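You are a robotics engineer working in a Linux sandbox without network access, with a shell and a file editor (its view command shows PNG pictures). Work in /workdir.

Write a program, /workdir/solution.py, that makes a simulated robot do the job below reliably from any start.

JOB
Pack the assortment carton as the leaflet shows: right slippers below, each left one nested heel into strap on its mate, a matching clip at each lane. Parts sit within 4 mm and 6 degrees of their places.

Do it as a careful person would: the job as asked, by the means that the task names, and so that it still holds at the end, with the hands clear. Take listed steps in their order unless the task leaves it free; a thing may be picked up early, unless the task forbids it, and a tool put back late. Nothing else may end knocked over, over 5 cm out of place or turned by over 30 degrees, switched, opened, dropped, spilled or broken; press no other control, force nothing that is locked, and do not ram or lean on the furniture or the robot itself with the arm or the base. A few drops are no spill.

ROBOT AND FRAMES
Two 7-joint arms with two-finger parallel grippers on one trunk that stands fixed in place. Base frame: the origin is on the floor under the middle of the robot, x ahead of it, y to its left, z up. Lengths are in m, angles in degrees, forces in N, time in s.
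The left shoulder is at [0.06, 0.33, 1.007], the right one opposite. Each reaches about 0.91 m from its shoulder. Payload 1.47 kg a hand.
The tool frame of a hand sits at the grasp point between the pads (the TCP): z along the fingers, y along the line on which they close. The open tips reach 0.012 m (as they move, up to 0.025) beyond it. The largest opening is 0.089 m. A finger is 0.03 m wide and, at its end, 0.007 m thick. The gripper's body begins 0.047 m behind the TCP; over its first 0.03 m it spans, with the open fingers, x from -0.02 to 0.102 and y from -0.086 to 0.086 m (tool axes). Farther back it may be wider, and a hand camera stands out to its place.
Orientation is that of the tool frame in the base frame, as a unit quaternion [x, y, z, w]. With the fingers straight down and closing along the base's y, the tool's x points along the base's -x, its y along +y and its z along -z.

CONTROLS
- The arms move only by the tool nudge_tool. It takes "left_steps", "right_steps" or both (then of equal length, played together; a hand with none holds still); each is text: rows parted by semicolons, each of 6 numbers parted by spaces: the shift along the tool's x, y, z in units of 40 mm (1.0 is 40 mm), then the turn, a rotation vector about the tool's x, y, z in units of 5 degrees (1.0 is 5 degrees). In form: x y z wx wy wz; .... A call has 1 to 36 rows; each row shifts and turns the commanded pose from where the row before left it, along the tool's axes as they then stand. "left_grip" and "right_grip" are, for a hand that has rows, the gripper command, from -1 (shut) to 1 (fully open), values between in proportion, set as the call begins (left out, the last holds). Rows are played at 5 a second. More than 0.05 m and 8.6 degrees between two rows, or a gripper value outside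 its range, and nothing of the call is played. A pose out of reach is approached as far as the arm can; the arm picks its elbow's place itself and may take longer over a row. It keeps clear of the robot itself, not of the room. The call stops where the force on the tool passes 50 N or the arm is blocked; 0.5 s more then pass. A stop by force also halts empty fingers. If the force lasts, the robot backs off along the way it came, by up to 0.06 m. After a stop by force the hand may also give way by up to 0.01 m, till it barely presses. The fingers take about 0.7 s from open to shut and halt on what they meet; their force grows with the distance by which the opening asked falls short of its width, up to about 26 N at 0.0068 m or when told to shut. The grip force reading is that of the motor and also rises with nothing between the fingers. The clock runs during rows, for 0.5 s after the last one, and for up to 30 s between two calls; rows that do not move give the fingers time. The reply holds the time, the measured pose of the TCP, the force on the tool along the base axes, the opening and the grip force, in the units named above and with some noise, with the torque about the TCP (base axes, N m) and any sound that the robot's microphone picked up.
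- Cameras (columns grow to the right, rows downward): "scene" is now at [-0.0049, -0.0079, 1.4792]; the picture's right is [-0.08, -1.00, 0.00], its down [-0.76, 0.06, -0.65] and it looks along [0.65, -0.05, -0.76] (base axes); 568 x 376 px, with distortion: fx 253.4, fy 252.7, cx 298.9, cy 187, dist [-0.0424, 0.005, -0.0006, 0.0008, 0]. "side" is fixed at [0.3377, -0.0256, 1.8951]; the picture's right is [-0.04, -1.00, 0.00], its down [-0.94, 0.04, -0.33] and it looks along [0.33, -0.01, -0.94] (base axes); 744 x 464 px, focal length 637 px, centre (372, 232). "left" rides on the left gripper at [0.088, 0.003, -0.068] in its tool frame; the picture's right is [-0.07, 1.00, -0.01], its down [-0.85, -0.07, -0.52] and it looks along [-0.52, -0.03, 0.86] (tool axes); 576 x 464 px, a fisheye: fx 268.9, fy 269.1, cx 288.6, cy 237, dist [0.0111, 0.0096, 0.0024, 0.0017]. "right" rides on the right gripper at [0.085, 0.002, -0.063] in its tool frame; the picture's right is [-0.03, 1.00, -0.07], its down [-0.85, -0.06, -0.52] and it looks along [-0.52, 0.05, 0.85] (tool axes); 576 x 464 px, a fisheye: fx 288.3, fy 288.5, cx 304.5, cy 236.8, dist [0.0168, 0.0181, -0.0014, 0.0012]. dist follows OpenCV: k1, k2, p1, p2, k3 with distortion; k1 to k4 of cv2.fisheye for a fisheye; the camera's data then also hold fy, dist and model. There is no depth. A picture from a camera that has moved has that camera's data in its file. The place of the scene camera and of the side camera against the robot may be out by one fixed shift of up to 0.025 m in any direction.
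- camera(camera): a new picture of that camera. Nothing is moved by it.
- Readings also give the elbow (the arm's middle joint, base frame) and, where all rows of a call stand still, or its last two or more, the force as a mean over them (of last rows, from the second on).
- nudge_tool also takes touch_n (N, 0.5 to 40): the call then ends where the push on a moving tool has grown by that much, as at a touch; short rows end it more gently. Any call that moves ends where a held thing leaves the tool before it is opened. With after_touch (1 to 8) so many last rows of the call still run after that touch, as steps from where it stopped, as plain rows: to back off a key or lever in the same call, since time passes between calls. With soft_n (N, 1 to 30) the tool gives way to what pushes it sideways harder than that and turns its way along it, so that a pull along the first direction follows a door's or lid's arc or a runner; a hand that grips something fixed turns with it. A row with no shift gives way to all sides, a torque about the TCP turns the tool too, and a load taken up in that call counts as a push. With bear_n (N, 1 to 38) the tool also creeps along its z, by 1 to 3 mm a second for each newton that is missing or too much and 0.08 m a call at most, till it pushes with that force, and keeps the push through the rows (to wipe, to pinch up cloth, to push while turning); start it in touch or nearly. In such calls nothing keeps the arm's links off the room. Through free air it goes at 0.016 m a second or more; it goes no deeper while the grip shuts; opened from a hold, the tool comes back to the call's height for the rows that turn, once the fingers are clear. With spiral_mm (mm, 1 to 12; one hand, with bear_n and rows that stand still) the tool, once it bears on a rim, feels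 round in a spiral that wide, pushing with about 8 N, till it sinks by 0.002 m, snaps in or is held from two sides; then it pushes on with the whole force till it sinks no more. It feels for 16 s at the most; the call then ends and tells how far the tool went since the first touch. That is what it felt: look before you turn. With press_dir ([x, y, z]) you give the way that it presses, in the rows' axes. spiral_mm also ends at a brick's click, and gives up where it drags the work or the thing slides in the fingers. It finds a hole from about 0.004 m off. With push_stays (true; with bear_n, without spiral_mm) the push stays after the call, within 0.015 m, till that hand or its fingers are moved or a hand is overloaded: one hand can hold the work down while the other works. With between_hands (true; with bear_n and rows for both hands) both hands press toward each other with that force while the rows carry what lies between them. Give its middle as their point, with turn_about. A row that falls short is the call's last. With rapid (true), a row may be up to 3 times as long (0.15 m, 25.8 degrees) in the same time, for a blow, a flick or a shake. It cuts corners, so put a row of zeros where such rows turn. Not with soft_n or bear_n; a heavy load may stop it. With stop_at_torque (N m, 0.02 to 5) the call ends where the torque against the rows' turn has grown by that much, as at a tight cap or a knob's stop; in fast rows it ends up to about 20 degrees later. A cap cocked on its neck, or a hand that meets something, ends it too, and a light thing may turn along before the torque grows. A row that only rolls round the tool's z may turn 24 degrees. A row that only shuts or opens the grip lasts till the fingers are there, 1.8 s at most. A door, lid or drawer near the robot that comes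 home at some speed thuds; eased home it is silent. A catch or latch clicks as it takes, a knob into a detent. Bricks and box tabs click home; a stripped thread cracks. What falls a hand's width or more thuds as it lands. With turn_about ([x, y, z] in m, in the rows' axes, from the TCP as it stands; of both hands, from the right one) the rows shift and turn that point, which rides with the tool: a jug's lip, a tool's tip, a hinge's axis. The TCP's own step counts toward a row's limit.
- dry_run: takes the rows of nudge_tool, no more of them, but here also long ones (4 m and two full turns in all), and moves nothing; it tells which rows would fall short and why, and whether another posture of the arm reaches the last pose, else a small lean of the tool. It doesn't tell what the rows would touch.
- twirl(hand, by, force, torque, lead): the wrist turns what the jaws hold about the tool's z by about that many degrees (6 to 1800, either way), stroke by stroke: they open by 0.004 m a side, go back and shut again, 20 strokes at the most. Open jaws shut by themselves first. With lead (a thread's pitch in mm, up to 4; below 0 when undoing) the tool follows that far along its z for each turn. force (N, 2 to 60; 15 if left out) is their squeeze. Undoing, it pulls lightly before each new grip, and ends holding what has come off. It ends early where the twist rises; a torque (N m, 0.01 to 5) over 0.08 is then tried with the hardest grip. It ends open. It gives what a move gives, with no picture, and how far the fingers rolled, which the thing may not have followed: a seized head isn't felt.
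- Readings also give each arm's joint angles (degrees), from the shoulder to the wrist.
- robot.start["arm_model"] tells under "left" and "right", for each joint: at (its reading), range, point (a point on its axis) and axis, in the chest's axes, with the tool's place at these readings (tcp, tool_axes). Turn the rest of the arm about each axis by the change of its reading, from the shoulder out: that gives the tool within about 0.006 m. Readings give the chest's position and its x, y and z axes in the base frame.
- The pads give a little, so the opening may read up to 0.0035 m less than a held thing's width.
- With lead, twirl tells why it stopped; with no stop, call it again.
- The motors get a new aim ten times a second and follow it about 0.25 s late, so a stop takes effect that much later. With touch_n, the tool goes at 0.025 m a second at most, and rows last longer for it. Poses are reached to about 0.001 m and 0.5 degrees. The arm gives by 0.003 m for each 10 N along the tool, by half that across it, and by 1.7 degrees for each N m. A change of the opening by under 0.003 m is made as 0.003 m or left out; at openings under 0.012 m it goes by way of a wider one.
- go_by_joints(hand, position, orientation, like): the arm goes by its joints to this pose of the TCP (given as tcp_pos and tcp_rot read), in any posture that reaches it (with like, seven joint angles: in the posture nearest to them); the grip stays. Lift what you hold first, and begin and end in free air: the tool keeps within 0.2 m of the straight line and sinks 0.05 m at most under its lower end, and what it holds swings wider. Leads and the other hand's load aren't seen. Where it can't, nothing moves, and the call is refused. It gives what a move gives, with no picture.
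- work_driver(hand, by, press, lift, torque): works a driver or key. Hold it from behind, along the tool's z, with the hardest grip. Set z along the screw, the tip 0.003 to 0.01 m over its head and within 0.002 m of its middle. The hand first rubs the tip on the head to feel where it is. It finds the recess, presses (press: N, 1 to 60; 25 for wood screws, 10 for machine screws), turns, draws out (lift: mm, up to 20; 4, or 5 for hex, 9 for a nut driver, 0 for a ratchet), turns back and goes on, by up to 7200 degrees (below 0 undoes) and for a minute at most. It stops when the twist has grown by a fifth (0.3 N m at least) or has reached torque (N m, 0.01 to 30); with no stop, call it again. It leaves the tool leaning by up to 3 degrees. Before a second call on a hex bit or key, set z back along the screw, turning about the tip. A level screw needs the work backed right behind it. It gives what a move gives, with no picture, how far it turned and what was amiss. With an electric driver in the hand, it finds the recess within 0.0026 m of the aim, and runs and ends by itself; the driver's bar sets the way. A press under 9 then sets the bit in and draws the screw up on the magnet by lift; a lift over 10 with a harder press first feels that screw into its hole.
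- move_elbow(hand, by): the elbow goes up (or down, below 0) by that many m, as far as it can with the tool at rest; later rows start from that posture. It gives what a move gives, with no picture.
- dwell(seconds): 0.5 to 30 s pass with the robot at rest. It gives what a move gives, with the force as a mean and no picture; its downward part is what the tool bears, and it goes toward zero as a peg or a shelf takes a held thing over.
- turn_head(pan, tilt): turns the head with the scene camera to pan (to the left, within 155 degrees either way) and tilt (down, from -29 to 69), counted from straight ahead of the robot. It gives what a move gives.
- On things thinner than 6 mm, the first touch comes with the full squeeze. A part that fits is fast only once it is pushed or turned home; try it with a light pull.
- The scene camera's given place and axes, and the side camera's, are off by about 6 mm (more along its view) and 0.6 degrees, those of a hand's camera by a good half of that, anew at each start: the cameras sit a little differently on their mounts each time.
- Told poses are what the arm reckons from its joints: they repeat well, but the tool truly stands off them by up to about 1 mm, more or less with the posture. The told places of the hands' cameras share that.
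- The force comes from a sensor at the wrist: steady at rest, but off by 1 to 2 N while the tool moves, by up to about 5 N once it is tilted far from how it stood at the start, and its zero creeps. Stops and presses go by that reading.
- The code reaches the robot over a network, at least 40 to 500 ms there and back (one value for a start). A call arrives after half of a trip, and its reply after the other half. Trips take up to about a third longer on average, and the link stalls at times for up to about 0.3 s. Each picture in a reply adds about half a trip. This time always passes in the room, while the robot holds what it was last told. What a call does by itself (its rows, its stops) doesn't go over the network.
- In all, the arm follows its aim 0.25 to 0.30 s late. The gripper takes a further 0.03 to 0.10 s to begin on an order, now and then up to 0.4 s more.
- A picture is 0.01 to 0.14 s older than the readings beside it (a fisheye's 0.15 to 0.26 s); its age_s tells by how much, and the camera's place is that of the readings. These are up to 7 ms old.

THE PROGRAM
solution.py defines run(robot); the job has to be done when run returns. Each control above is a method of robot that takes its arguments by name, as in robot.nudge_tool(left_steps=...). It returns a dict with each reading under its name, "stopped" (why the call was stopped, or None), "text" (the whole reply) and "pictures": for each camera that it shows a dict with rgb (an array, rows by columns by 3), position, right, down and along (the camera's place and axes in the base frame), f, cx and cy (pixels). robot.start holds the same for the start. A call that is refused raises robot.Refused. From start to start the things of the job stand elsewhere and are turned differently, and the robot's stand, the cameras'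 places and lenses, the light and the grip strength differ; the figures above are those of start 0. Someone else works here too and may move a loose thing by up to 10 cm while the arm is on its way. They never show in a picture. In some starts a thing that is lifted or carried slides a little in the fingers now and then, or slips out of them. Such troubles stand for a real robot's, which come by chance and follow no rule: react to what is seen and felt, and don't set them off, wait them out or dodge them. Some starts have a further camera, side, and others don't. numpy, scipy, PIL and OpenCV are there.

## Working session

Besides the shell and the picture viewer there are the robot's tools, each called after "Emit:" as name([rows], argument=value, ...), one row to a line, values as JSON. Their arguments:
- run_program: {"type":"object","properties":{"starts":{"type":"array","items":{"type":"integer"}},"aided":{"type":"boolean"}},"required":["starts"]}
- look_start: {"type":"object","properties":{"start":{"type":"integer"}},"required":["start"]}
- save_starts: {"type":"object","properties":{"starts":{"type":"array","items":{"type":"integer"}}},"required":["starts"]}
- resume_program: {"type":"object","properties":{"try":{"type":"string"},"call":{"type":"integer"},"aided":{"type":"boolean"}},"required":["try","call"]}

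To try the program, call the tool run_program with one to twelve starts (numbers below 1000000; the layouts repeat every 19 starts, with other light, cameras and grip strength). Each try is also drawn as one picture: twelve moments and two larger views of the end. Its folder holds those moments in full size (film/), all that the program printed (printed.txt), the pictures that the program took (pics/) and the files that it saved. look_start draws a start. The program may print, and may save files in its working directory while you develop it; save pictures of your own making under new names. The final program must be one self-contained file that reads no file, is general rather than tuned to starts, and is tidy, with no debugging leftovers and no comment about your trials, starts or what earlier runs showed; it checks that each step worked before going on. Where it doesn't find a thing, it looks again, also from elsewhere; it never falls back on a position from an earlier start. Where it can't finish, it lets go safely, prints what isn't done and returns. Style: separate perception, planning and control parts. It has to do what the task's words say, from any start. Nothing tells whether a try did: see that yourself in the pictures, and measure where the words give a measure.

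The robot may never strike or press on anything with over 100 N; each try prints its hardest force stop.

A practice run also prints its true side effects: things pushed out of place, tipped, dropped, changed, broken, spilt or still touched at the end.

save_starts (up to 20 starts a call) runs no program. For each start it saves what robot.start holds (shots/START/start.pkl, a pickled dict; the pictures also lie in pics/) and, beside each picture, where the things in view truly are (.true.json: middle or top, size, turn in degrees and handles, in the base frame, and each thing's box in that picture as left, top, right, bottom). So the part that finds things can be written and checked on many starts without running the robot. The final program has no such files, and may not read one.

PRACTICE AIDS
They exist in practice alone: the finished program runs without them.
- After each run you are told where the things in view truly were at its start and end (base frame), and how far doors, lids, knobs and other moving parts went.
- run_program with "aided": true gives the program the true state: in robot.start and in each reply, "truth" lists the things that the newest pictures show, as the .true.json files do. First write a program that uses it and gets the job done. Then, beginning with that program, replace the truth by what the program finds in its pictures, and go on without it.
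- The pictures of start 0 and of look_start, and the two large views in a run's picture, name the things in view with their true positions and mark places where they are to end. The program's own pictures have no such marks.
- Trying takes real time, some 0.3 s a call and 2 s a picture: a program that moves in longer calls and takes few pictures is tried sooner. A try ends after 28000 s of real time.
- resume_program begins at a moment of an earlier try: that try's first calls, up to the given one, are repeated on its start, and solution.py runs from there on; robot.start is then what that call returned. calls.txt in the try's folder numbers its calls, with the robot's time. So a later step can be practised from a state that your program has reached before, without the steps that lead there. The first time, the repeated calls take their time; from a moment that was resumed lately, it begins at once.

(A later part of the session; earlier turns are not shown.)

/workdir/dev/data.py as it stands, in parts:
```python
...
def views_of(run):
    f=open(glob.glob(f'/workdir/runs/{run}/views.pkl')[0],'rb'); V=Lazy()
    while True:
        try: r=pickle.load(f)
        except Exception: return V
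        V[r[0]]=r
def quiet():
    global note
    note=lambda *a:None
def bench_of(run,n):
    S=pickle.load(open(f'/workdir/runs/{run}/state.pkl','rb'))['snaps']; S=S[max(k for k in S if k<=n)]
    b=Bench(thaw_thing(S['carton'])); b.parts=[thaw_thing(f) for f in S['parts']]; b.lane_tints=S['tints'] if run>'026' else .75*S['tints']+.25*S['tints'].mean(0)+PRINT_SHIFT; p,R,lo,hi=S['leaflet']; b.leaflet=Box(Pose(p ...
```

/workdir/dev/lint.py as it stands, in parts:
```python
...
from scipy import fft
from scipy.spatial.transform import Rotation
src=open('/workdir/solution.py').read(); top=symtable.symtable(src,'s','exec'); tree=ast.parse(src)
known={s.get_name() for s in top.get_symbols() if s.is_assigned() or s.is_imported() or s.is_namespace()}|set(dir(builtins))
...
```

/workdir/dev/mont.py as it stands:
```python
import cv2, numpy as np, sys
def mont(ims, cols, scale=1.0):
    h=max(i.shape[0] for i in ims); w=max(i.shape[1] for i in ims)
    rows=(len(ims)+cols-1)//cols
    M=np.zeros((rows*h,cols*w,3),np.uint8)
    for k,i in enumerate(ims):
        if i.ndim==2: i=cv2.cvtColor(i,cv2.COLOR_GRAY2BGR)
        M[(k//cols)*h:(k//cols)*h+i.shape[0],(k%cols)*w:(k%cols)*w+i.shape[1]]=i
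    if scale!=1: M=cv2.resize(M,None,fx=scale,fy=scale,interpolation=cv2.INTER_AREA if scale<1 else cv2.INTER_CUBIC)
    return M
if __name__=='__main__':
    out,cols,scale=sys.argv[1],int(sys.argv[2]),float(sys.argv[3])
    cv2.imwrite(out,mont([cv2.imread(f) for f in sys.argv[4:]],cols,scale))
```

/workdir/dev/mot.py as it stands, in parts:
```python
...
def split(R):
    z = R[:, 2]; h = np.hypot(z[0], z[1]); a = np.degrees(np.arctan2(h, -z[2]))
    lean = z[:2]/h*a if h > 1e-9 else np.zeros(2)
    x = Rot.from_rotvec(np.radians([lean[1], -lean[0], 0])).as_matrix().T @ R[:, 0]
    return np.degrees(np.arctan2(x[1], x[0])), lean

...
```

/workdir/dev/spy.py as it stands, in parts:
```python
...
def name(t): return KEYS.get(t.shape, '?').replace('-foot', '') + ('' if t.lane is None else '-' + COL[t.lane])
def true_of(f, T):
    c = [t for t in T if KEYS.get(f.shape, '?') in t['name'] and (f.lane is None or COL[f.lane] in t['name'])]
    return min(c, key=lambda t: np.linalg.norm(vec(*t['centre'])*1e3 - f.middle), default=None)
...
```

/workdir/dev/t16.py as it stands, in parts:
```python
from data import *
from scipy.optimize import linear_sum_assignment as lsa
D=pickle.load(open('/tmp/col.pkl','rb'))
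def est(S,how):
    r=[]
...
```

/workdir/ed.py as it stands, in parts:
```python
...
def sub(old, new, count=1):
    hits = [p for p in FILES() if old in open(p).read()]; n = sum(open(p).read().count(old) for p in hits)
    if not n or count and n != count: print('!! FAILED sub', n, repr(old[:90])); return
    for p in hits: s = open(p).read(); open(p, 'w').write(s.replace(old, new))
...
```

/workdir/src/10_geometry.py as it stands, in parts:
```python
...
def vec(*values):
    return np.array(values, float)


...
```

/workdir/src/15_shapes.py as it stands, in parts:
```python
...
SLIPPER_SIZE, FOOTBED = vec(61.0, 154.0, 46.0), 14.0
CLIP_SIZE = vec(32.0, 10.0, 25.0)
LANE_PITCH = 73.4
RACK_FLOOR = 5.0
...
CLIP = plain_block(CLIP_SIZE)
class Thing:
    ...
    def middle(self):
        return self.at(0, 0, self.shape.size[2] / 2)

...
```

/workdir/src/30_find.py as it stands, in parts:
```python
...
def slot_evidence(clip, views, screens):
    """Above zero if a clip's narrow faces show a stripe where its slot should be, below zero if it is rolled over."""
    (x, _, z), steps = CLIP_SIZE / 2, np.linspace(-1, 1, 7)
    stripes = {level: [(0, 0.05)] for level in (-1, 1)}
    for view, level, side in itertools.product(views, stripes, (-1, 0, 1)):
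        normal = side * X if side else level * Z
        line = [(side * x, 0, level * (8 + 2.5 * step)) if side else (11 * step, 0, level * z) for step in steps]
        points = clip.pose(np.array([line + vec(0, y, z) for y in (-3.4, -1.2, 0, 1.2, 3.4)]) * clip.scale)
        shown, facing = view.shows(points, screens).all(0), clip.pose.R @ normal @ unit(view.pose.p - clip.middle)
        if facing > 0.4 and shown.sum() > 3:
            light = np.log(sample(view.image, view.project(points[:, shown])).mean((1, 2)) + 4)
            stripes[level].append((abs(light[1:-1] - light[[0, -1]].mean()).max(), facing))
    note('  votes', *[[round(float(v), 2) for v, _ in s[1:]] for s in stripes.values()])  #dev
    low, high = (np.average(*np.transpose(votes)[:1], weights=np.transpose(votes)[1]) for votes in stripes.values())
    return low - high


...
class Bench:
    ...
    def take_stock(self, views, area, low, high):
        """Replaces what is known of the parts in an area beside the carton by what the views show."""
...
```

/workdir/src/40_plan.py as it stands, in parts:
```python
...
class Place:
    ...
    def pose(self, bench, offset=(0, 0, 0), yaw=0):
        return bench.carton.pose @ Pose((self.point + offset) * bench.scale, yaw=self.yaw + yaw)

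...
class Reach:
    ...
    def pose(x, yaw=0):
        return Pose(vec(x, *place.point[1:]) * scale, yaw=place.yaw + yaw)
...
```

```bash
cd /workdir; sed -n 300,640p src/70_job.py
```

```text
        floor, half = FLOOR * bench.scale, END_PIECE_SIZE[1] * bench.scale / 2
        now, end = frame.inverse(part.pose.p)[0], place.point[0] * bench.scale

        def pushing(x, lean, opening=0):
            """The upper edge of the lower fingertip, or of both shut tips, touches the piece."""
            edge = vec(x - half, 0, floor + 1.5 + (7 if opening else 14) * sin(lean))
            tips = edge + vec(cos(lean), 0, sin(lean)) * (opening / 2 if opening else -7)
            return frame @ at_tips(tips, hand_rotation(-90 * arm.sign, (lean, 0)), opening)
        lean = next((a for a in range(15, 45, 2) if arm.reach.covers(pushing(end + 4, a))), 45)
        cage = 2 * half * cos(lean) + END_PIECE_SIZE[2] * sin(lean) + 7
        if now < end - 50:
            start = pushing(now - 4, 0 if arm.reach.covers(pushing(now, 0, cage).shifted(Z * 75)) else 10, cage)
            self.fly(arm, start.shifted(Z * 75), cage)
            if arm.feel(start, 4) > 3:
                raise Trouble('the fingers met something on their way down')
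            arm.feel(pushing(now + 15, lean, cage), 5)
            now = end + 2 * half - (cage + 13) * cos(lean) - 3
            arm.feel(pushing(now, lean, cage), 5)
            part.pose = place.pose(bench, ((now - end) / bench.scale, 0, 0))
            arm.go(arm.pose @ Pose(-Z * 55), step=10)
            arm.grip(0)
        else:
            self.fly(arm, pushing(now - 6, lean) @ Pose(-Z * 100), 0)
        arm.feel(pushing(now - 6, lean) @ Pose(-Z * 45), 4)
        if arm.feel(pushing(now - 6, lean), 4) < 3:
            arm.feel(pushing(end + 3, lean), 5)
            part.pose = place.pose(bench)
        arm.go(arm.pose @ Pose(-Z * 30), step=10)
        self.rise(arm, 80)

    def put_divider(self, arm, place, goal):
        bench = self.bench
        self.hover(arm, goal, 85)
        for along in (0, 3, -3, 6, -6, 10, -10):
            pose = bench.carton.pose @ goal.shifted(X * along)
            self.bring(arm, pose.shifted(Z * (75 if along == 0 else 62)), 6)
            if self.bring(arm, pose, 7, 3) < 33:
                break
        else:
            raise Trouble('the divider did not go into its grooves')
        self.bring(arm, pose.shifted(-Z * 4), 15, 2)
        self.release(arm, bench.carton.pose @ goal)
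        self.withdraw(arm, 50)

    def put_slipper(self, arm, place, goal):
        self.hover(arm, goal, 88)
        self.lower(arm, self.bench.carton.pose @ goal)
        self.release(arm, self.bench.carton.pose @ toe_up(goal, -goal.tilt))
        self.withdraw(arm)

    def push_slipper(self, arm, part, place):
        """Pushes a right slipper along its lane by its strap's rear edge, steering it with two fingers by sight."""
        bench, edge = self.bench, vec(-0.7, STRAP_REAR * self.bench.scale, 29)

        def pushing(lean):
            behind = (15 - (44 * bench.scale - edge[2]) * sin(lean)) / cos(lean)
            return at_tips(edge - Y * behind, hand_rotation(90, (0, lean)), 14)
        run_up = part.pose @ Pose(-Y * 12)
        contact = next((pushing(lean) for lean in range(20, 40, 2)
                        if all(arm.reach.covers(pose @ pushing(lean)) for pose in (run_up, place.pose(bench)))),
                       pushing(40))
        self.fly(arm, arm.reach.nearest((run_up @ contact).shifted(Z * 70)), 14)
        if arm.feel(run_up @ contact, 4) > 4:
            raise Trouble('the fingers met something on their way down')
        arm.feel(part.pose @ contact, 4)
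        drift = Pose()
        for back in (32, 14, 4):
            if (place.point - bench.local(part.pose.p))[0] > back + 4:
                aim = part.pose = place.pose(bench, (-back, 0, 0))
                arm.feel(aim @ drift.inverse @ contact, 5)
                if bench.track(part, [arm.look()]):
                    drift = drift @ aim.inverse @ part.pose
                    drift = Pose(np.clip(drift.p, -2.5, 2.5) * (1, 1, 0), yaw=np.clip(drift.yaw, -6, 6))
                    note(' drift', (aim.inverse @ part.pose).p[:2], '%.1f' % (aim.inverse @ part.pose).yaw, drift.p[:2], '%.1f' % drift.yaw)  #dev
        part.pose = place.pose(bench)
        arm.feel(part.pose @ drift.inverse @ contact, 5)
        arm.go(arm.pose.shifted(-12 * part.pose.R[:, 1]), step=6)
        self.rise(arm, 70)

    def pull_slipper(self, arm, part, place):
        """Pulls a right slipper back by its strap's front edge, so that it can be pushed anew."""
        bench = self.bench
        contact = at_tips(vec(0, STRAP_FRONT, 22) * bench.scale + (0, 15, 7.5), hand_rotation(90, (0, 30)), 20)
        room = 35 * bench.scale - 29.5 - (bench.local(part.pose.p) - place.point)[0]
        start = arm.reach.eased(part.pose @ Pose(Y * min(3, room)) @ contact)
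        self.fly(arm, arm.reach.nearest((start @ Pose(-Z * 32)).shifted(Z * 40)), 20)
        arm.feel(start @ Pose(-Z * 32), 4)
        if arm.feel(start, 4) > 10:
            raise Trouble('the fingers met something on their way down')
        part.pose = place.pose(bench, (-48, 0, 0))
        arm.feel(place.pose(bench, (-50, 0, 0), -3) @ contact, 5)
        self.rise(arm, 70)

    def nest_slipper(self, arm, place, goal):
        """Heel down it passes behind its mate's strap and slides under it. Once it lies, a light pinch centres it."""
        def tipped(back, up, angle):
            return toe_up(place.pose(self.bench, (-back, 0, up)), angle)
        self.hover(arm, goal.shifted(-X * 15), 88)
        self.bring(arm, tipped(15, 48, 10), 4)
        for step in ((15, 3, 10), (10, 0, 10), (0, 0, 4), (0, 0.5, 0.5)):
            if self.bring(arm, tipped(*step), 4, 3) > 4:
                self.bring(arm, tipped(20, 6, 10), 4)
                raise Trouble('the slipper met something on its way in')
        self.release(arm, place.pose(self.bench), arm.grasp.width + 5)
        arm.grip(arm.grasp.width - 2)
        arm.grip(arm.grasp.entry)
        self.withdraw(arm)

    def put_clip(self, arm, place, goal):
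        bench = self.bench
        self.hover(arm, goal, 100)
        for across in (0, 1.5, -1.5, 3, -3):
            pose = bench.carton.pose @ goal.shifted(X * across)
            self.bring(arm, pose.shifted(Z * 30), 6)
            if self.bring(arm, pose.shifted(-Z * 4), 16, 2) < 16:
                break
        else:
            raise Trouble('the clip did not go over the wall')
        self.release(arm, bench.carton.pose @ goal)
        self.withdraw(arm, 50)

    # ---- the job

    def part_for(self, place):
        """The part for this place: the nearest that is in no other place. One that lies fallen on the table waits."""
        bench = self.bench
        free = [part for part in bench.parts if place.takes(part)
                and not any(other.holds(bench, part, ROUGHLY) for other in self.places if other is not place)]
        return min(free, default=None,
                   key=lambda part: (part.pose.tilt > 15 and bench.area_of(part) != 0, place.error(bench, part)[0]))

    def cover_of(self, place):
        """The left slipper that lies over a right slipper's place, or None."""
        upper = [other for other in self.places if other.shape is LEFT_SLIPPER and other.lane == place.lane]
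        covered = place.shape is RIGHT_SLIPPER and upper[0].filled(self.bench, ROUGHLY)
        return self.part_for(upper[0]) if covered else None

    def options(self, place, part):
        """Carries for the part, each with the way to end it, in the order of preference."""
        bench, arms = self.bench, self.arms
        put = {END_PIECE: self.put_end_piece, DIVIDER: self.put_divider, RIGHT_SLIPPER: self.put_slipper,
               LEFT_SLIPPER: self.nest_slipper, CLIP: self.put_clip}[part.shape]
        if not place.takes(part):
            yield righting_carry(bench, arms, part, -3), self.unnest
            return
        if place.holds(bench, part, ROUGHLY) or part.shape is RIGHT_SLIPPER and in_line(bench, part, place):
            grasps = grasps_for(part, pitches=(13, 9, 5, 0))
            yield best_carry(bench, arms, part, grasps, seats(bench, part, place), 0, limit=90), self.shift
        yield direct_carry(bench, arms, part, place), put
        if part.shape in SLIPPERS:
            yield staging_carry(bench, arms, part, place), self.put_slipper
            if bench.area_of(part) and part.pose.tilt < 5:
                yield raking_carry(bench, arms, part, grasps_for(part) + grasps_for(part, TOE_SPAN)), None
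        elif part.shape.lit:
            yield handover_carry(bench, arms, part, place), put
        yield righting_carry(bench, arms, part, 0), self.lay_aside
        yield raking_carry(bench, arms, part, [*pinches_for(bench, part), *grasps_for(part)]), None
        yield righting_carry(bench, arms, part, -3), self.lay_aside

    def carry(self, place, part):
        """Carries the part to its place or a stage toward it. Returns the arm that had it last."""
        bench = self.bench
        carry, put = next((option for option in self.options(place, part) if option[0]), (None, None))
        if not carry:
            bench.blocked.clear()
            raise Trouble('no hand can take the part')
        note('carry', carry.arm.side, put.__name__ if put else 'rake', 'HANDOVER' * bool(carry.onward), 'lean %.0f' % carry.grasp.lean, 'w%.0f gcost %.0f cost %.0f' % (carry.grasp.width, carry.grasp.cost, carry.cost), carry.goal.p.round(), round(carry.goal.yaw), 't%.0f' % carry.goal.tilt)  #dev
        if not put:
            self.rake(carry.arm, part, carry.grasp, carry.goal)
            return carry.arm
        self.take(carry.arm, part, carry.grasp)
        if carry.onward:
            self.hand_over(carry.arm, carry.goal, carry.onward)
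            carry = carry.onward
        try:
            put(carry.arm, place, carry.goal)
        finally:
            if carry.arm.load:
                bench.blocked.append(bench.carton.pose @ carry.goal @ carry.grasp.local)
        return carry.arm

    def advance(self, place, part):
        """Does the next thing that brings the part to its place, and looks at the outcome."""
        bench = self.bench
        arm = self.nearest_arm(place.pose(bench).p)
        self.touch_ups[place] += place.holds(bench, part, ROUGHLY)
        if wants_pull(bench, part, place):
            self.pull_slipper(arm, part, place)
        elif not wants_push(bench, part, place):
            arm = self.carry(place, part)
        elif part.shape is END_PIECE:
            (self.push_end_piece if place.point[0] > 0 else self.pull_end_piece)(arm, part, place)
        else:
            self.push_slipper(arm, part, place)
        if part in bench.parts and not bench.area_of(part):
            self.check(arm, place, part)

    def check(self, arm, place, part):
        """Looks at a part in the carton, and at its mate, which it may have moved."""
        bench = self.bench
        x, y, _ = bench.local(part.pose.p)
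        views = self.look_into_carton(arm, 0.5 * x, y)
        for mate in bench.parts:
            if {mate.shape, part.shape} == set(SLIPPERS) and mate.lane == part.lane and not bench.area_of(mate):
                bench.track(part, views, 5)
                bench.track(mate, views, 5)
                note('mate', bench.local(mate.pose.p) - place.point * (-1, 1, 1), '%.1f' % wrap(mate.pose.yaw - place.pose(bench).yaw, 180))  #dev
        self.follow(part, views, 5)
        note('at', bench.local(part.pose.p) - place.point, '%.1f' % wrap(part.pose.yaw - place.pose(bench).yaw, part.shape.period))  #dev

    def inspect(self):
        """Looks over everything in the carton. What is not seen where it should be counts as missing."""
        bench = self.bench
        for arm in self.arms:
            views = self.look_into_carton(arm, -30, arm.sign * LANE_PITCH, 12)
            for part in bench.parts[:]:
                if not bench.area_of(part) and arm.sign * bench.local(part.pose.p)[1] > -10 * arm.sign:
                    if part.shape.lit: note('present', name(part), '%.2f' % match_of(part, views, bench.boxes(part)))  #dev
                    unmoved = part.shape.lit and match_of(part, views, bench.boxes(part)) > 0.25
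                    if not unmoved and not bench.track(part, views):
                        bench.mislay(part)

    def free_hands(self):
        """Gets both hands empty and up."""
        for arm in self.arms:
            for _ in range(3):
                try:
                    if arm.load:
                        self.put_back(arm)
                    elif arm.pose.p[2] < self.cruise - 30:
                        self.withdraw(arm)
                    break
                except Trouble:
                    note('TROUBLE again', __import__('sys').exc_info()[1])  #dev
                    continue

    def look_for(self, place):
        """Searches for a part that has gone missing. If none has, but the place has no part, takes stock anew."""
        bench, attempt = self.bench, self.mishaps[place]
        if lost := next(filter(place.takes, bench.missing), None):
            self.mishaps[place] += 3 * (not self.recover(lost, attempt))
            return
        for area in (-1, 1):
            self.survey(area, self.tries[place])
        if not self.part_for(place):
            bench.missing.append(Thing(place.shape, place.pose(bench), bench.scale, lane=place.lane))

    def work_on(self, place):
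        """Takes one step toward filling the place. After a mishap, the part has to be found anew."""
        for arm in self.arms:
            with contextlib.suppress(Trouble):
                if arm.wound_up:
                    self.park(arm)
                    arm.unwind(arm.rest)
        part = None if any(map(place.takes, self.bench.missing)) else self.cover_of(place) or self.part_for(place)
        self.tries[place] += 1
        try:
            if part:
                self.advance(place, part)
            else:
                self.look_for(place)
        except Trouble:
            note('TROUBLE', __import__('sys').exc_info()[1])  #dev
            self.mishaps[place] += 1
            self.free_hands()
            self.bench.mislay(part)

    def done(self, place):
        """Whether the place is filled. The more often it has been touched up, the less neatness will do."""
        tolerances = (NEATLY, WELL_ENOUGH, WELL_ENOUGH, AS_ASKED, AS_ASKED, AS_ASKED, ROUGHLY)
        if not place.filled(self.bench, tolerances[min(self.touch_ups[place], len(tolerances) - 1)]):
            return False
        self.touch_ups[place] = max(self.touch_ups[place], 1)
        return True

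    def next_place(self):
        """A place of the first unfinished step. One that keeps failing gives way to the others of its step."""
        unfilled = [place for place in self.due if not self.done(place)]
        step = [place for place in unfilled if place.shape is unfilled[0].shape]
        place = min(step, key=lambda place: self.mishaps[place] // 5, default=None)
        if place and (self.tries[place] >= 36 or self.mishaps[place] >= 9):
            raise Trouble(f'the {place.name} could not be brought into its place')
        return place

    def do_step(self, shape):
        """Fills the places for one kind of part. After a mishap, and after the last step, all is looked over."""
        self.due += [place for place in self.places if place.shape is shape]
        for _ in range(3):
            mishaps = sum(self.mishaps.values())
            while place := self.next_place():
                note('==', place.name); snapshot(self)  #dev
                self.work_on(place)
            if shape is CLIP or sum(self.mishaps.values()) > mishaps:
                note('== inspect'); snapshot(self)  #dev
                self.inspect()
            if not self.next_place():
                break

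    def prepare(self):
        for arm in self.arms:
            arm.unwind(arm.rest)
        self.calibrate()
        self.read_leaflet()
        self.survey(-1)
        self.survey(1)

    def pack(self):
        for shape in dict.fromkeys(place.shape for place in self.places):
            self.do_step(shape)

    def leave(self):
        """Takes the hands clear of the work and tells what is not done."""
        self.free_hands()
        for arm in self.arms:
            with contextlib.suppress(Trouble):
                self.park(arm)
        undone = [place.name for place in self.places if not (self.bench and place.filled(self.bench, AS_ASKED))]
        print(f'Not in place: {", ".join(undone)}.' if undone else 'The carton is packed.')


def run(robot):
    robot = Spy(robot)  #dev
    packer = Packer(robot)
    try:
        packer.prepare()
        packer.pack()
    except Trouble as trouble:
        print(f'Stopped: {trouble}.')
    packer.leave()
    verdict(packer)  #dev
```

```bash
cd /workdir; cat build; cat ed.py; cat dev/data.py; cat dev/sab.py; cat resume; ls dev; cat dev/t11.py; cat dev/t13.py
```

```text
#!/bin/bash
# ./build dev [extra files] | final
cd /workdir
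if [ "$1" = final ]; then cat src/*.py | grep -v '#dev$' > solution.py; python dev/lint.py all; else cat src/*.py dev/spy.py $2 dev/guard.py > solution.py; python dev/lint.py; fi
wc -l solution.py
import glob
FILES = lambda: sorted(glob.glob('/workdir/src/*.py')) + ['/workdir/dev/spy.py', '/workdir/dev/thaw.py']
def sub(old, new, count=1):
    hits = [p for p in FILES() if old in open(p).read()]; n = sum(open(p).read().count(old) for p in hits)
    if not n or count and n != count: print('!! FAILED sub', n, repr(old[:90])); return
    for p in hits: s = open(p).read(); open(p, 'w').write(s.replace(old, new))
def between(start, end, new):
    """replaces from `start` up to (not including) `end`"""
    hits = [p for p in FILES() if start in open(p).read()]; s = open(hits[0]).read() if hits else ''
    if len(hits) != 1 or s.count(start) != 1 or end and end not in s[s.index(start) + len(start):]:
        print('!! FAILED between', hits, repr(start[:90])); open('/tmp/failed_%d.txt' % len(new), 'w').write(new); print('   saved /tmp/failed_%d.txt' % len(new)); return
    a = s.index(start); b = s.index(end, a + len(start)) if end else len(s)
    open(hits[0], 'w').write(s[:a] + new + s[b:])
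import sys,pickle,glob,json; sys.path.insert(0,'/workdir/dev')
from mont import mont
for f in sorted(glob.glob('/workdir/src/*.py')): exec(compile(open(f).read(),f,'exec'))
from lay import things
np.set_printoptions(suppress=True,linewidth=200,precision=2)
STARTS=[2,11,18,1,12,14,17]
def data(n):
    D=pickle.load(open(f'/workdir/runs/012_start{n}/data.pkl','rb'))
    return {k:[View(p,Pose(a,b),w) for p,a,b,w in v] for k,v in D.items()}
def bgr(v,g=0.8): return np.ascontiguousarray((255*(np.clip(v.image,0,255)[...,::-1]/255)**g).astype(np.uint8))
def save(ims,cols,scale=1,name='a'): cv2.imwrite(f'/workdir/v/{name}.png',mont(ims,cols,scale))
def draw(im,v,t,col=(0,0,255),screens=(),k=1):
    P,_,_=t.shape.edges(t.pose.inverse(v.pose.p)/t.scale); P=t.pose(P*t.scale); P=P[v.shows(P,screens)]
    for q in v.project(P): cv2.circle(im,tuple((((q+.5)*k-.5)*16).astype(int)),8,col,-1,cv2.LINE_AA,4)
def rv(R): return Rotation.from_matrix(R).as_rotvec(degrees=True)
def cal(n):
    C=pickle.load(open('/workdir/dev/cal.pkl','rb')); D=data(n)
    return {s:Thing(CARTON,Pose(*C[n,s][:2]),C[n,s][2]) for s in ('left','right') if (n,s) in C},{k:[v.corrected(Pose(*C[n,k[0]][3:])) for v in V] for k,V in D.items() if (n,k[0]) in C}
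def crop(v,ts,c=None,r=150,k=2,screens=(),g=.8):
    im=cv2.resize(bgr(v,g),None,fx=k,fy=k,interpolation=cv2.INTER_CUBIC)
    for t in ts: draw(im,v,t,k=k,screens=screens)
    q=v.project(ts[0].at(0,0,ts[0].shape.size[2]*.7) if c is None else c)*k
    return cv2.getRectSubPix(im,(int(2*r*k),int(2*r*k)),tuple(np.round(q)+.5))
NAMES={END_PIECE:'piece',DIVIDER:'divider',RIGHT_SLIPPER:'right-foot',LEFT_SLIPPER:'left-foot',CLIP:'clip'}
def judge(f,T):
    key='slipper' if 'foot' in NAMES[f.shape] else NAMES[f.shape]; c=f.at(0,0,f.shape.size[2]/2)
    t=min([t for t in T if key in t['name']],key=lambda t:np.linalg.norm(vec(*t['centre'])*1e3-c),default=None)
    if t is None or np.linalg.norm(vec(*t['centre'])*1e3-c)>25: return None,'?%.2f(%d,%d)'%(f.match,c[0],c[1])
    e=(c-vec(*t['centre'])*1e3)@f.pose.R
    return t,'%.2f[%.1f %.1f %.1f|%.1f]%s'%(f.match,*e,wrap(f.pose.yaw-t['yaw'],f.shape.period),'' if NAMES[f.shape] in t['name'] else 'FOOT')
exec(open('/workdir/dev/spy.py').read().replace("open('log.txt', 'w')","sys.stdout"))

class Lazy(dict):
    def __getitem__(s,k):
        n,p,a,b,w,c,d,cast,truth,load=dict.__getitem__(s,k); p=dict(p)
        p['rgb']=cv2.imdecode(p['rgb'],1); v=View(p,Pose(a,b),w); v.cast,v.truth,v.number,v.load=cast,truth,n,load and thaw_thing(load); return v.corrected(Pose(c,d))
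    def truth(s,k): return dict.__getitem__(s,k)[8] or []
def views_of(run):
    f=open(glob.glob(f'/workdir/runs/{run}/views.pkl')[0],'rb'); V=Lazy()
    while True:
        try: r=pickle.load(f)
        except Exception: return V
        V[r[0]]=r
def quiet():
    global note
    note=lambda *a:None
def bench_of(run,n):
    S=pickle.load(open(f'/workdir/runs/{run}/state.pkl','rb'))['snaps']; S=S[max(k for k in S if k<=n)]
    b=Bench(thaw_thing(S['carton'])); b.parts=[thaw_thing(f) for f in S['parts']]; b.lane_tints=S['tints'] if run>'026' else .75*S['tints']+.25*S['tints'].mean(0)+PRINT_SHIFT; p,R,lo,hi=S['leaflet']; b.leaflet=Box(Pose(p,R),lo,hi); thaw_more(b,S); return b
# drops loads on purpose, to practise the recovery
RNG = None; CHANCE = {END_PIECE: 0, DIVIDER: 0, RIGHT_SLIPPER: .4, LEFT_SLIPPER: .4, CLIP: .4}
_hover, _go = Packer.hover, Arm.go
def hover(self, arm, goal, height):
    global RNG
    RNG = RNG or np.random.default_rng(int(abs(self.bench.carton.pose.p[1]) * 1e4) + STATE['n']); part = arm.load
    key = (name(part), sum(p.filled(self.bench, ROUGHLY) for p in self.places)); done = STATE.setdefault('dropped', set())
    arm.doom = RNG.random() if key not in done and RNG.random() < CHANCE.get(part.shape, 0) else None
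    if arm.doom is not None: done.add(key)
    try: _hover(self, arm, goal, height)
    finally: arm.doom = None
def go(self, *poses, step=35, swing=7, settle=0, grip=None):
    if getattr(self, 'doom', None) is not None and self.load and (step != 12 or self.doom < .2):
        path = self._path(poses, step, swing); path += path[-1:] * settle
        k = int(len(path) * (self.doom / .2 if step == 12 else (self.doom - .2) / .8)) + 1; self.doom = None
        self._play(path[:k]); note('SABOTAGE', name(self.load), self.load.middle.round())
        self._play((path[k:] + path[-1:] * 3)[:3], min(WIDE, self.grasp.width + 20))
    _go(self, *poses, step=step, swing=swing, settle=settle, grip=grip)
Packer.hover, Arm.go = hover, go
#!/bin/bash
# ./resume runs/013_start17 172 [extra.py]  -> solution.py that goes on from that snapshot (extra may redefine test(P))
cd /workdir
python - "$1" "$2" > /tmp/res.py <<'PY'
import pickle, sys, base64
S = pickle.load(open(sys.argv[1] + '/state.pkl', 'rb'))['snaps']; n = int(sys.argv[2])
k = max(k for k in S if k <= n)
if sys.argv[1] < 'runs/026': t = S[k]['tints']; S[k]['tints'] = .75*t + .25*t.mean(0) + (-.03, .04)
print('import base64\nSNAP = pickle.loads(base64.b64decode(%r)); STATE["n"] = %d' % (base64.b64encode(pickle.dumps(S[k])), n))
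PY
./build dev "/tmp/res.py dev/thaw.py $3"
ba.py
base.py
cal.pkl
cart0.py
cases.py
collect.py
data.py
ex1.py
ex10.py
ex2.py
ex3.py
ex3h.py
ex4.py
ex5.py
ex5h.py
ex6.py
ex7.py
ex8.py
fake.py
guard.py
hull.npy
hull.py
lay.py
lay2.py
leaf0.npy
leaf0.py
leaf1.py
leaf2.py
lint.py
meas.py
mont.py
mot.py
sab.py
sabA.py
show.py
slip.npy
slipfit.py
spy.py
t1.py
t10.py
t11.py
t12.py
t13.py
t14.py
t15.py
t16.py
t2.py
t3.py
t4.py
t5.py
t6.py
t7.py
t8.py
t9.py
thaw.py
"""first-stage search on all recorded cases: rank of the true pose among the candidates"""
from data import *
import re
def cases(pattern):
    for d in sorted(glob.glob('/workdir/runs/'+pattern)):
        run=d.split('/')[-1]; V=None; last=None; seen=set()
        for l in open(d+'/log.txt'):
            m=re.match(r'(\d+)\|\d+ (== (.*)|cands (\S+))',l)
            if m and m[3]: last=int(m[1])
            elif m and last is not None:
                V=V or views_of(run); n=int(m[1]); vs=[V[k] for k in sorted(V) if last<k<=n]; b=bench_of(run,last); last=None
                g=next((p for p in b.missing if name(p)==m[4]),None)
                if not g or len(vs)!=3: continue
                T=[t for v in vs for t in v.truth or [] if KEYS[g.shape] in t['name'] and (g.lane is None or COL[g.lane] in t['name'])]
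                T=[t for t in T if all(np.linalg.norm(vec(*t['centre'])*1e3-p.middle)>6 for p in b.parts if p.shape is g.shape)]
                if not T: continue
                key=(m[4],tuple(np.round(T[0]['centre'],2)))
                if key in seen: continue
                seen.add(key); yield run,n,b,g,vs,T
quiet()
for run,n,b,g,vs,T in cases(sys.argv[1]):
    g=g.moved(g.pose.shifted(Z*min(0,b.table+66-g.middle[2]))); t0=time.time()
    C=distinct(b.candidates(g,vs,190),3,50,180)
    print(run[:3],run[9:],n,name(g),'t%d'%T[0]['tilt'],*['%.2f/%d'%(c.match,min(np.linalg.norm(vec(*t['centre'])*1e3-c.middle) for t in T)) for c in C],'%.0fs'%(time.time()-t0),flush=True)
"""python t13.py name run:n,n,n ... : crops round the true place"""
from data import *
ims=[]
for a in sys.argv[1:]:
    run,key,ns=a.split(':'); V=views_of(run); n0=int(ns); ks=[k for k in sorted(V) if k>=n0][:3]
    t=[t for k in sorted(V) if k>=n0 for t in V.truth(k) if key.replace('_',' ') in t['name']][0]; c=vec(*t['centre'])*1e3
    b=bench_of(run,n0); print(run,key,b.local(c).round(),t['yaw'],t['tilt'],'tint',b.lane_tints[COL.index(key.split('_')[0])])
    for k in ks:
        im=crop(V[k],[],c,45,3); cv2.putText(im,run[-3:]+':%d'%k,(3,15),0,.5,(0,255,255),1); ims.append(im)
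save(ims,6)
```

```bash
cd /workdir; python - <<'E'
import sys; sys.path.insert(0,'/workdir')
from ed import *
sub("CLIP_SIZE = vec(32.0, 10.0, 25.0)\n","CLIP_SIZE, CLIP_SEAT = vec(32.0, 10.0, 25.0), 52.5  # the seat is the height of its underside on the carton's wall\n")
sub("from scipy.spatial.transform import Rotation\n","from scipy.optimize import linear_sum_assignment\nfrom scipy.spatial.transform import Rotation\n")
sub("""    low, high = (np.average(*np.transpose(votes)[:1], weights=np.transpose(votes)[1]) for votes in stripes.values())
""","""    low, high = (np.prod(votes, 1).sum() / np.sum(votes, 0)[1] for votes in stripes.values())
""")
E
cat dev/t15.py; cat dev/t16.py; cat dev/spy.py; cat dev/thaw.py; cat dev/cases.py | head -40
```

```text
from data import *
import re
quiet(); out=[]
for d in sorted(glob.glob('/workdir/runs/02[2-7]*')+glob.glob('/workdir/runs/03*')):
    run=d.split('/')[-1]
    try: L=open(d+'/log.txt').read(); V=views_of(run); b=bench_of(run,70)
    except Exception as e: continue
    ns=[int(m) for m in re.findall(r'(\d+)\|\d+ survey',L)][:2]
    if len(ns)<2: continue
    for n,area in zip(ns,(-1,1)):
        vs=[V[k] for k in [k for k in sorted(V) if k<=n][-4:]]; T=[t for v in vs for t in v.truth or []]
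        for p in b.parts:
            if p.shape.lit or b.area_of(p)!=area: continue
            t=[t for t in T if KEYS[p.shape] in t['name'] and np.linalg.norm(vec(*t['centre'])*1e3-p.middle)<10]
            lane=[i for i,c in enumerate(COL) if c in t[0]['name']][0] if t else 3 if T else p.lane
            S=[]
            for v in vs:
                if p.shape is CLIP:
                    side=np.sign(p.pose.inverse(v.pose.p)[1]); f=abs(unit(p.pose.inverse(v.pose.p))[1])
                    top=np.array([p.at(x,y,25) for x in np.linspace(-11,11,8) for y in (-2,0,2)]); sd=np.array([p.at(x,5*side,z) for x in np.linspace(-11,11,8) for z in (6,12,19)])
                    S.append([f]+[sample(v.image,v.project(P[v.shows(P,b.boxes(p))])) if v.shows(P,b.boxes(p)).sum()>10 else None for P in (top,sd)]+[v.cast])
            out.append((run,KEYS[p.shape],lane,b.lane_tints,tints_of(p,vs,b.boxes(p)),S))
pickle.dump(out,open('/tmp/col.pkl','wb')); print(len(out))
from data import *
from scipy.optimize import linear_sum_assignment as lsa
D=pickle.load(open('/tmp/col.pkl','rb'))
def est(S,how):
    r=[]
    for f,top,sd,cast in S:
        if top is not None and 't' in how and ('u' not in how or np.median(top.max(-1))<235): r.append(main_tint(top)-cast)
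        if sd is not None and 's' in how and f>.25: r.append(main_tint(sd)-cast)
    return np.array(r)
for how in ('slipper','old','t','tu','s','ts','tus'):
    M=[];miss=[];R=collections.defaultdict(list);G=collections.defaultdict(list)
    for run,k,lane,LT,old,S in D:
        if (k=='clip')==(how=='slipper'): continue
        e=old if how in('old','slipper') else est(S,how)
        if not len(e): continue
        e=np.median(e,0); d=np.linalg.norm(LT-e,axis=1); M.append((round(np.delete(d,lane).min()-d[lane],3).item(),run[-3:],lane)); miss.append(d[lane]); R[lane].append(e-LT[lane]); G[run].append((lane,d**2))
    J=[]
    for run,g in G.items():
        if how!='slipper' and sorted(l for l,_ in g)==[0,1,2,3]:
            C=np.array([d for _,d in sorted(g,key=lambda x:x[0])]); c=[sum(C[i,p[i]] for i in range(4)) for p in itertools.permutations(range(4))]; J.append(min(c[1:])-c[0])
    print(how,len(M),sorted(M)[:6],'maxmiss %.2f'%max(miss),'joint',np.round(sorted(J)[:3],3).tolist(),len(J))
    print('    ',*['%s±%s'%(np.round(np.mean(R[l],0),2).tolist(),np.round(np.std(R[l],0),2).tolist()) for l in range(4)])
print(np.round(np.mean([d[3] for d in D],0),2).tolist())

import pickle, time
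np.set_printoptions(suppress=True, linewidth=200, precision=1)
LOG = open('log.txt', 'w'); STATE = dict(n=0, t=0, t0=time.time())
def note(*a):
    s = ' '.join(str(x) for x in a); print('%d|%.0f' % (STATE['n'], STATE['t']), '\n   '.join(' '.join(l.split()) for l in s.split('\n')).replace('[ ', '['), file=LOG, flush=True)
def rv(R): return Rotation.from_matrix(R).as_rotvec(degrees=True)
KEYS = {END_PIECE: 'piece', DIVIDER: 'divider', RIGHT_SLIPPER: 'right-foot', LEFT_SLIPPER: 'left-foot', CLIP: 'clip'}
COL = ['pink', 'green', 'blue', 'white']
def name(t): return KEYS.get(t.shape, '?').replace('-foot', '') + ('' if t.lane is None else '-' + COL[t.lane])
def true_of(f, T):
    c = [t for t in T if KEYS.get(f.shape, '?') in t['name'] and (f.lane is None or COL[f.lane] in t['name'])]
    return min(c, key=lambda t: np.linalg.norm(vec(*t['centre'])*1e3 - f.middle), default=None)
def versus(f, *views):
    t = true_of(f, [t for v in views for t in getattr(v, 'truth', None) or []])
    if t is None: return '-'
    return 'T%s y%.1f t%d' % ((vec(*t['centre'])*1e3 - f.middle) @ f.pose.R, wrap(t['yaw'] - f.pose.yaw, f.shape.period), t['tilt'])
def heard(arm, r):
    arm.text = r['text']
    extra = {k: v for k, v in r.items() if not k.startswith(('left', 'right', 'chest', 'head', 'truth', 'pictures', 'text', 'time', 'stop'))}
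    if r['stopped'] and 'as much' not in r['stopped']: note('STOP', r['stopped'][:70], 'w%.1f' % arm.opening, arm.force, np.round(r[arm.side + '_joint angles']))
    if extra: note('EXTRA', str(extra)[:150])
    odd = [l for l in r['text'].split('\n') if l.strip() and not l.startswith(('left_', 'right_', 'chest', 'head', 'time_s')) and l != r['stopped'] and 'joints allow' not in l and 'as much as' not in l and 'left the tool' not in l]
    if odd: note('TEXT', ' / '.join(odd)[:300], arm.joints.round())
class Spy:
    def __init__(s, robot): s.r = robot; s.Refused = robot.Refused; s.start = robot.start
    def __getattr__(s, k):
        def call(**kw):
            STATE['n'] += 1; r = getattr(s.r, k)(**kw); STATE['t'] = r.get('time_s', STATE['t'])
            if k == 'camera': s.last = r
            return r
        return call
VIEWS = None
def keep(arm, view):
    global VIEWS
    r = arm.robot.last; view.truth, view.number = r.get('truth'), STATE['n']; VIEWS = VIEWS or open('views.pkl', 'wb')
    p = dict(r['pictures'][arm.side]); p['rgb'] = cv2.imencode('.jpg', np.asarray(p['rgb'], np.uint8), [cv2.IMWRITE_JPEG_QUALITY, 93, cv2.IMWRITE_JPEG_SAMPLING_FACTOR, cv2.IMWRITE_JPEG_SAMPLING_FACTOR_444])[1]
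    pickle.dump((STATE['n'], p, view.hand.p, view.hand.R, view.opening, arm.mount_error.p, arm.mount_error.R, view.cast, view.truth, arm.load and freeze(arm.load)), VIEWS); VIEWS.flush()
def thaw_thing(f):
    t = Thing({v: k for k, v in KEYS.items()}.get(f[0], CARTON), Pose(f[1], f[2]), f[3], f[4]); t.lane = f[5]; return t
def thaw_more(b, S):
    if 'spots' in S: b.missing = [thaw_thing(f) for f in S['missing']]; b.spots = S['spots']; b.fixtures = [Box(Pose(p, R), lo, hi) for p, R, lo, hi in S['fixtures']]
def freeze(t): return (KEYS.get(t.shape), t.pose.p, t.pose.R, t.scale, t.match, t.lane)
def snapshot(P):
    b = P.bench
    STATE.setdefault('snaps', {})[STATE['n']] = dict(carton=freeze(b.carton), parts=[freeze(t) for t in b.parts], tints=b.lane_tints, leaflet=(b.leaflet.pose.p, b.leaflet.pose.R, b.leaflet.low, b.leaflet.high),
        missing=[freeze(t) for t in b.missing], spots=list(b.spots), fixtures=[(x.pose.p, x.pose.R, x.low, x.high) for x in b.fixtures],
        arms={a.side: (a.mount.p, a.mount.R, a.mount_error.p, a.mount_error.R, a.cast) for a in P.arms})
    pickle.dump(STATE, open('state.pkl', 'wb'))
def verdict(P):
    if not P.bench or not P.bench.leaflet: return
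    b = P.bench; snapshot(P)
    if not any(a.load for a in P.arms):
        for a in P.arms: P.park(a)
    T = P.arms[0].robot.camera(camera='scene').get('truth'); worst = 0; out = []
    for place in P.places:
        f = Thing(place.shape, place.pose(b), b.scale); f.lane = place.lane; part = P.part_for(place); t = true_of(f, T or [])
        if t:
            e = (vec(*t['centre'])*1e3 - f.at(0, -1.0*(place.shape in SLIPPERS), f.shape.size[2]/2)) @ b.carton.pose.R; a = np.hypot(wrap(t['yaw'] - f.pose.yaw, f.shape.period), t['tilt']); d = np.linalg.norm(e)
        elif part: (d, a), e = place.error(b, part), 'own'
        else: d, a, e = 99, 99, 'lost'
        worst = max(worst, d/4, a/6); out.append('\n%s %s d%.1f a%.1f%s' % (name(f), e, d, a, ' BAD' if d > 4 or a > 6 else ''))
    note('VERDICT', 'OK' if worst < 1 else 'FAIL', '%.2f' % worst, 'real %.0fs' % (time.time() - STATE['t0']), *out)
def test(P):
    P.pack()
def run(robot):
    robot = Spy(robot); P = Packer(robot)
    b = P.bench = Bench(thaw_thing(SNAP['carton'])); b.parts = [thaw_thing(f) for f in SNAP['parts']]; b.lane_tints = SNAP['tints']; thaw_more(b, SNAP)
    p, R, lo, hi = SNAP['leaflet']; b.leaflet = Box(Pose(p, R), lo, hi)
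    for a in P.arms:
        mp, mR, ep, eR, a.cast = SNAP['arms'][a.side]; a.mount, a.mount_error = Pose(mp, mR), Pose(ep, eR)
    try: test(P)
    except Trouble as t: note('STOPPED', t)
    verdict(P)
"""lists the searches made in runs, with the true state of the part"""
import sys,re; sys.path.insert(0,'/workdir/dev')
from data import *
def cases(pattern):
    for d in sorted(glob.glob('/workdir/runs/'+pattern)):
        run=d.split('/')[-1]; V=None; seen=set()
        for l in open(d+'/log.txt'):
            m=re.match(r'(\d+)\|\d+ (== (.*)|recover)',l)
            if m and m[3]: place=next((p for p in packing_list() if p.name==m[3].strip()),None)
            elif m:
                V=V or views_of(run); n=int(m[1]); vs=[V[k] for k in sorted(V) if k<=n][-3:]
                f=Thing(place.shape,Pose(vs[0].pose((0,-29,290))),1); f.lane=place.lane; t=true_of(f,[t for v in vs for t in v.truth or []])
                key=(place.name,t and tuple(np.round(t['centre'],2)))
                if key not in seen: seen.add(key); yield run,n,place,vs,f.pose.p,t
if __name__=='__main__':
    for run,n,place,vs,spot,t in cases(sys.argv[1]): print(run[:3],run[9:],n,place.name[:5],place.lane,spot[:2].round(),t and (np.round(vec(*t['centre'])*1e3-spot),t['tilt']))
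```

```bash
cd /workdir; cat > dev/t17.py <<'E'
"""surveys on recorded runs"""
from data import *
import re
quiet()
for d in sorted(glob.glob('/workdir/runs/'+sys.argv[1])):
    run=d.split('/')[-1]
    try: L=open(d+'/log.txt').read(); V=views_of(run); b=bench_of(run,70)
    except Exception as e: continue
    ns=[int(m) for m in re.findall(r'(\d+)\|\d+ survey',L)][:2]
    if len(ns)<2: continue
    b.parts=[]; b.spots=[]; b.fixtures=b.fixtures[:8]; middle=b.carton.pose.p; T=[]; t0=time.time()
    for n,area in zip(ns,(-1,1)):
        vs=[V[k] for k in [k for k in sorted(V) if k<=n][-4:]]; T+=[t for v in vs for t in v.truth or []]
        low, high = sorted((middle[1] + area * 120, middle[1] + area * 620))
        b.take_stock(vs, area, (middle[0] - 240, low), (middle[0] + 320, high))
    bad=[]
    for p in b.parts:
        t=true_of(p,T)
        if T and not (p.shape is CLIP and p.lane==3) and (t is None or np.linalg.norm(vec(*t['centre'])*1e3-p.middle)>6): bad.append(name(p))
    print(run,len(b.parts),'truth' if T else '-',bad,[(p.lane,round(p.match,2)) for p in b.parts if p.shape is CLIP],'%.0fs'%(time.time()-t0),flush=True)
E
cd dev; (OMP_NUM_THREADS=1 python t17.py '03*' > /tmp/s1.txt 2>&1 &) ; OMP_NUM_THREADS=1 timeout 500 python t17.py '02[2-7]*' > /tmp/s2.txt 2>&1; cat /tmp/s1.txt /tmp/s2.txt | sed 's/np.float64//g'
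```

```text
030_start116 17 truth [] [(0, (0.77)), (3, (0.75)), (2, (0.69)), (1, (0.68))] 19s
030_start117 17 truth [] [(0, (0.74)), (2, (0.68)), (1, (0.66)), (3, (0.65))] 19s
030_start118 17 truth [] [(0, (0.67)), (1, (0.61)), (2, (0.58)), (3, (0.58))] 21s
030_start119 17 truth [] [(0, (0.71)), (1, (0.67)), (3, (0.66)), (2, (0.65))] 20s
030_start120 17 truth [] [(3, (0.78)), (0, (0.75)), (2, (0.74)), (1, (0.74))] 20s
030_start121 17 truth [] [(0, (0.74)), (3, (0.72)), (1, (0.7)), (2, (0.69))] 19s
030_start122 17 truth [] [(2, (0.75)), (3, (0.7)), (0, (0.68)), (1, (0.65))] 20s
030_start123 17 truth [] [(0, (0.74)), (3, (0.73)), (1, (0.69)), (2, (0.68))] 19s
031_start124 17 truth [] [(0, (0.8)), (1, (0.73)), (3, (0.71)), (2, (0.65))] 18s
031_start125 17 truth [] [(3, (0.87)), (0, (0.79)), (1, (0.7)), (2, (0.63))] 18s
031_start126 17 truth [] [(0, (0.78)), (1, (0.78)), (2, (0.74)), (3, (0.72))] 18s
031_start127 17 truth [] [(0, (0.81)), (2, (0.75)), (3, (0.74)), (1, (0.67))] 20s
031_start128 17 truth [] [(0, (0.79)), (3, (0.72)), (2, (0.71)), (1, (0.68))] 19s
031_start129 17 truth [] [(3, (0.78)), (0, (0.76)), (1, (0.72)), (2, (0.68))] 19s
031_start130 17 truth [] [(3, (0.78)), (0, (0.75)), (1, (0.69)), (2, (0.68))] 21s
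031_start134 17 truth [] [(0, (0.75)), (3, (0.74)), (2, (0.72)), (1, (0.72))] 20s
022_start100 17 truth [] [(0, (0.71)), (3, (0.69)), (1, (0.68)), (2, (0.62))] 19s
022_start101 17 truth [] [(0, (0.76)), (2, (0.74)), (3, (0.71)), (1, (0.69))] 20s
022_start102 17 truth [] [(0, (0.77)), (1, (0.73)), (3, (0.72)), (2, (0.71))] 21s
022_start103 17 truth [] [(0, (0.82)), (3, (0.78)), (2, (0.72)), (1, (0.69))] 21s
022_start104 17 truth [] [(1, (0.61)), (3, (0.61)), (0, (0.61)), (2, (0.57))] 21s
022_start105 17 truth [] [(0, (0.74)), (1, (0.72)), (2, (0.68)), (3, (0.67))] 20s
022_start106 17 truth [] [(3, (0.82)), (0, (0.78)), (1, (0.75)), (2, (0.65))] 20s
022_start107 17 truth [] [(1, (0.72)), (0, (0.69)), (3, (0.68)), (2, (0.66))] 20s
022_start108 17 truth [] [(0, (0.83)), (3, (0.76)), (1, (0.72)), (2, (0.7))] 19s
022_start109 17 truth [] [(0, (0.64)), (3, (0.62)), (1, (0.61)), (2, (0.57))] 20s
022_start110 17 truth [] [(3, (0.8)), (1, (0.78)), (0, (0.75)), (2, (0.71))] 19s
022_start111 17 truth [] [(0, (0.75)), (3, (0.71)), (1, (0.67)), (2, (0.65))] 20s
024_start103 17 truth [] [(0, (0.83)), (3, (0.79)), (2, (0.7)), (1, (0.68))] 20s
024_start104 17 truth [] [(0, (0.69)), (3, (0.67)), (1, (0.67)), (2, (0.64))] 19s
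024_start107 17 truth [] [(0, (0.72)), (1, (0.68)), (3, (0.67)), (2, (0.64))] 21s
024_start111 17 truth [] [(0, (0.81)), (3, (0.74)), (2, (0.74)), (1, (0.71))] 20s
026_start112 17 truth [] [(3, (0.81)), (2, (0.76)), (1, (0.74)), (0, (0.7))] 20s
026_start113 17 truth [] [(3, (0.86)), (2, (0.74)), (1, (0.72)), (0, (0.7))] 20s
026_start114 17 truth [] [(3, (0.79)), (1, (0.71)), (0, (0.67)), (2, (0.64))] 20s
026_start115 17 truth ['clip-blue'] [(0, (0.76)), (1, (0.74)), (3, (0.72)), (2, (0.59))] 19s
027_start112 17 truth [] [(3, (0.82)), (2, (0.78)), (1, (0.76)), (0, (0.71))] 19s
027_start113 17 truth [] [(3, (0.87)), (2, (0.73)), (1, (0.73)), (0, (0.68))] 20s
027_start114 17 truth [] [(3, (0.75)), (1, (0.7)), (0, (0.66)), (2, (0.65))] 19s
027_start115 17 truth ['clip-blue'] [(1, (0.78)), (0, (0.77)), (3, (0.73)), (2, (0.68))] 19s
```

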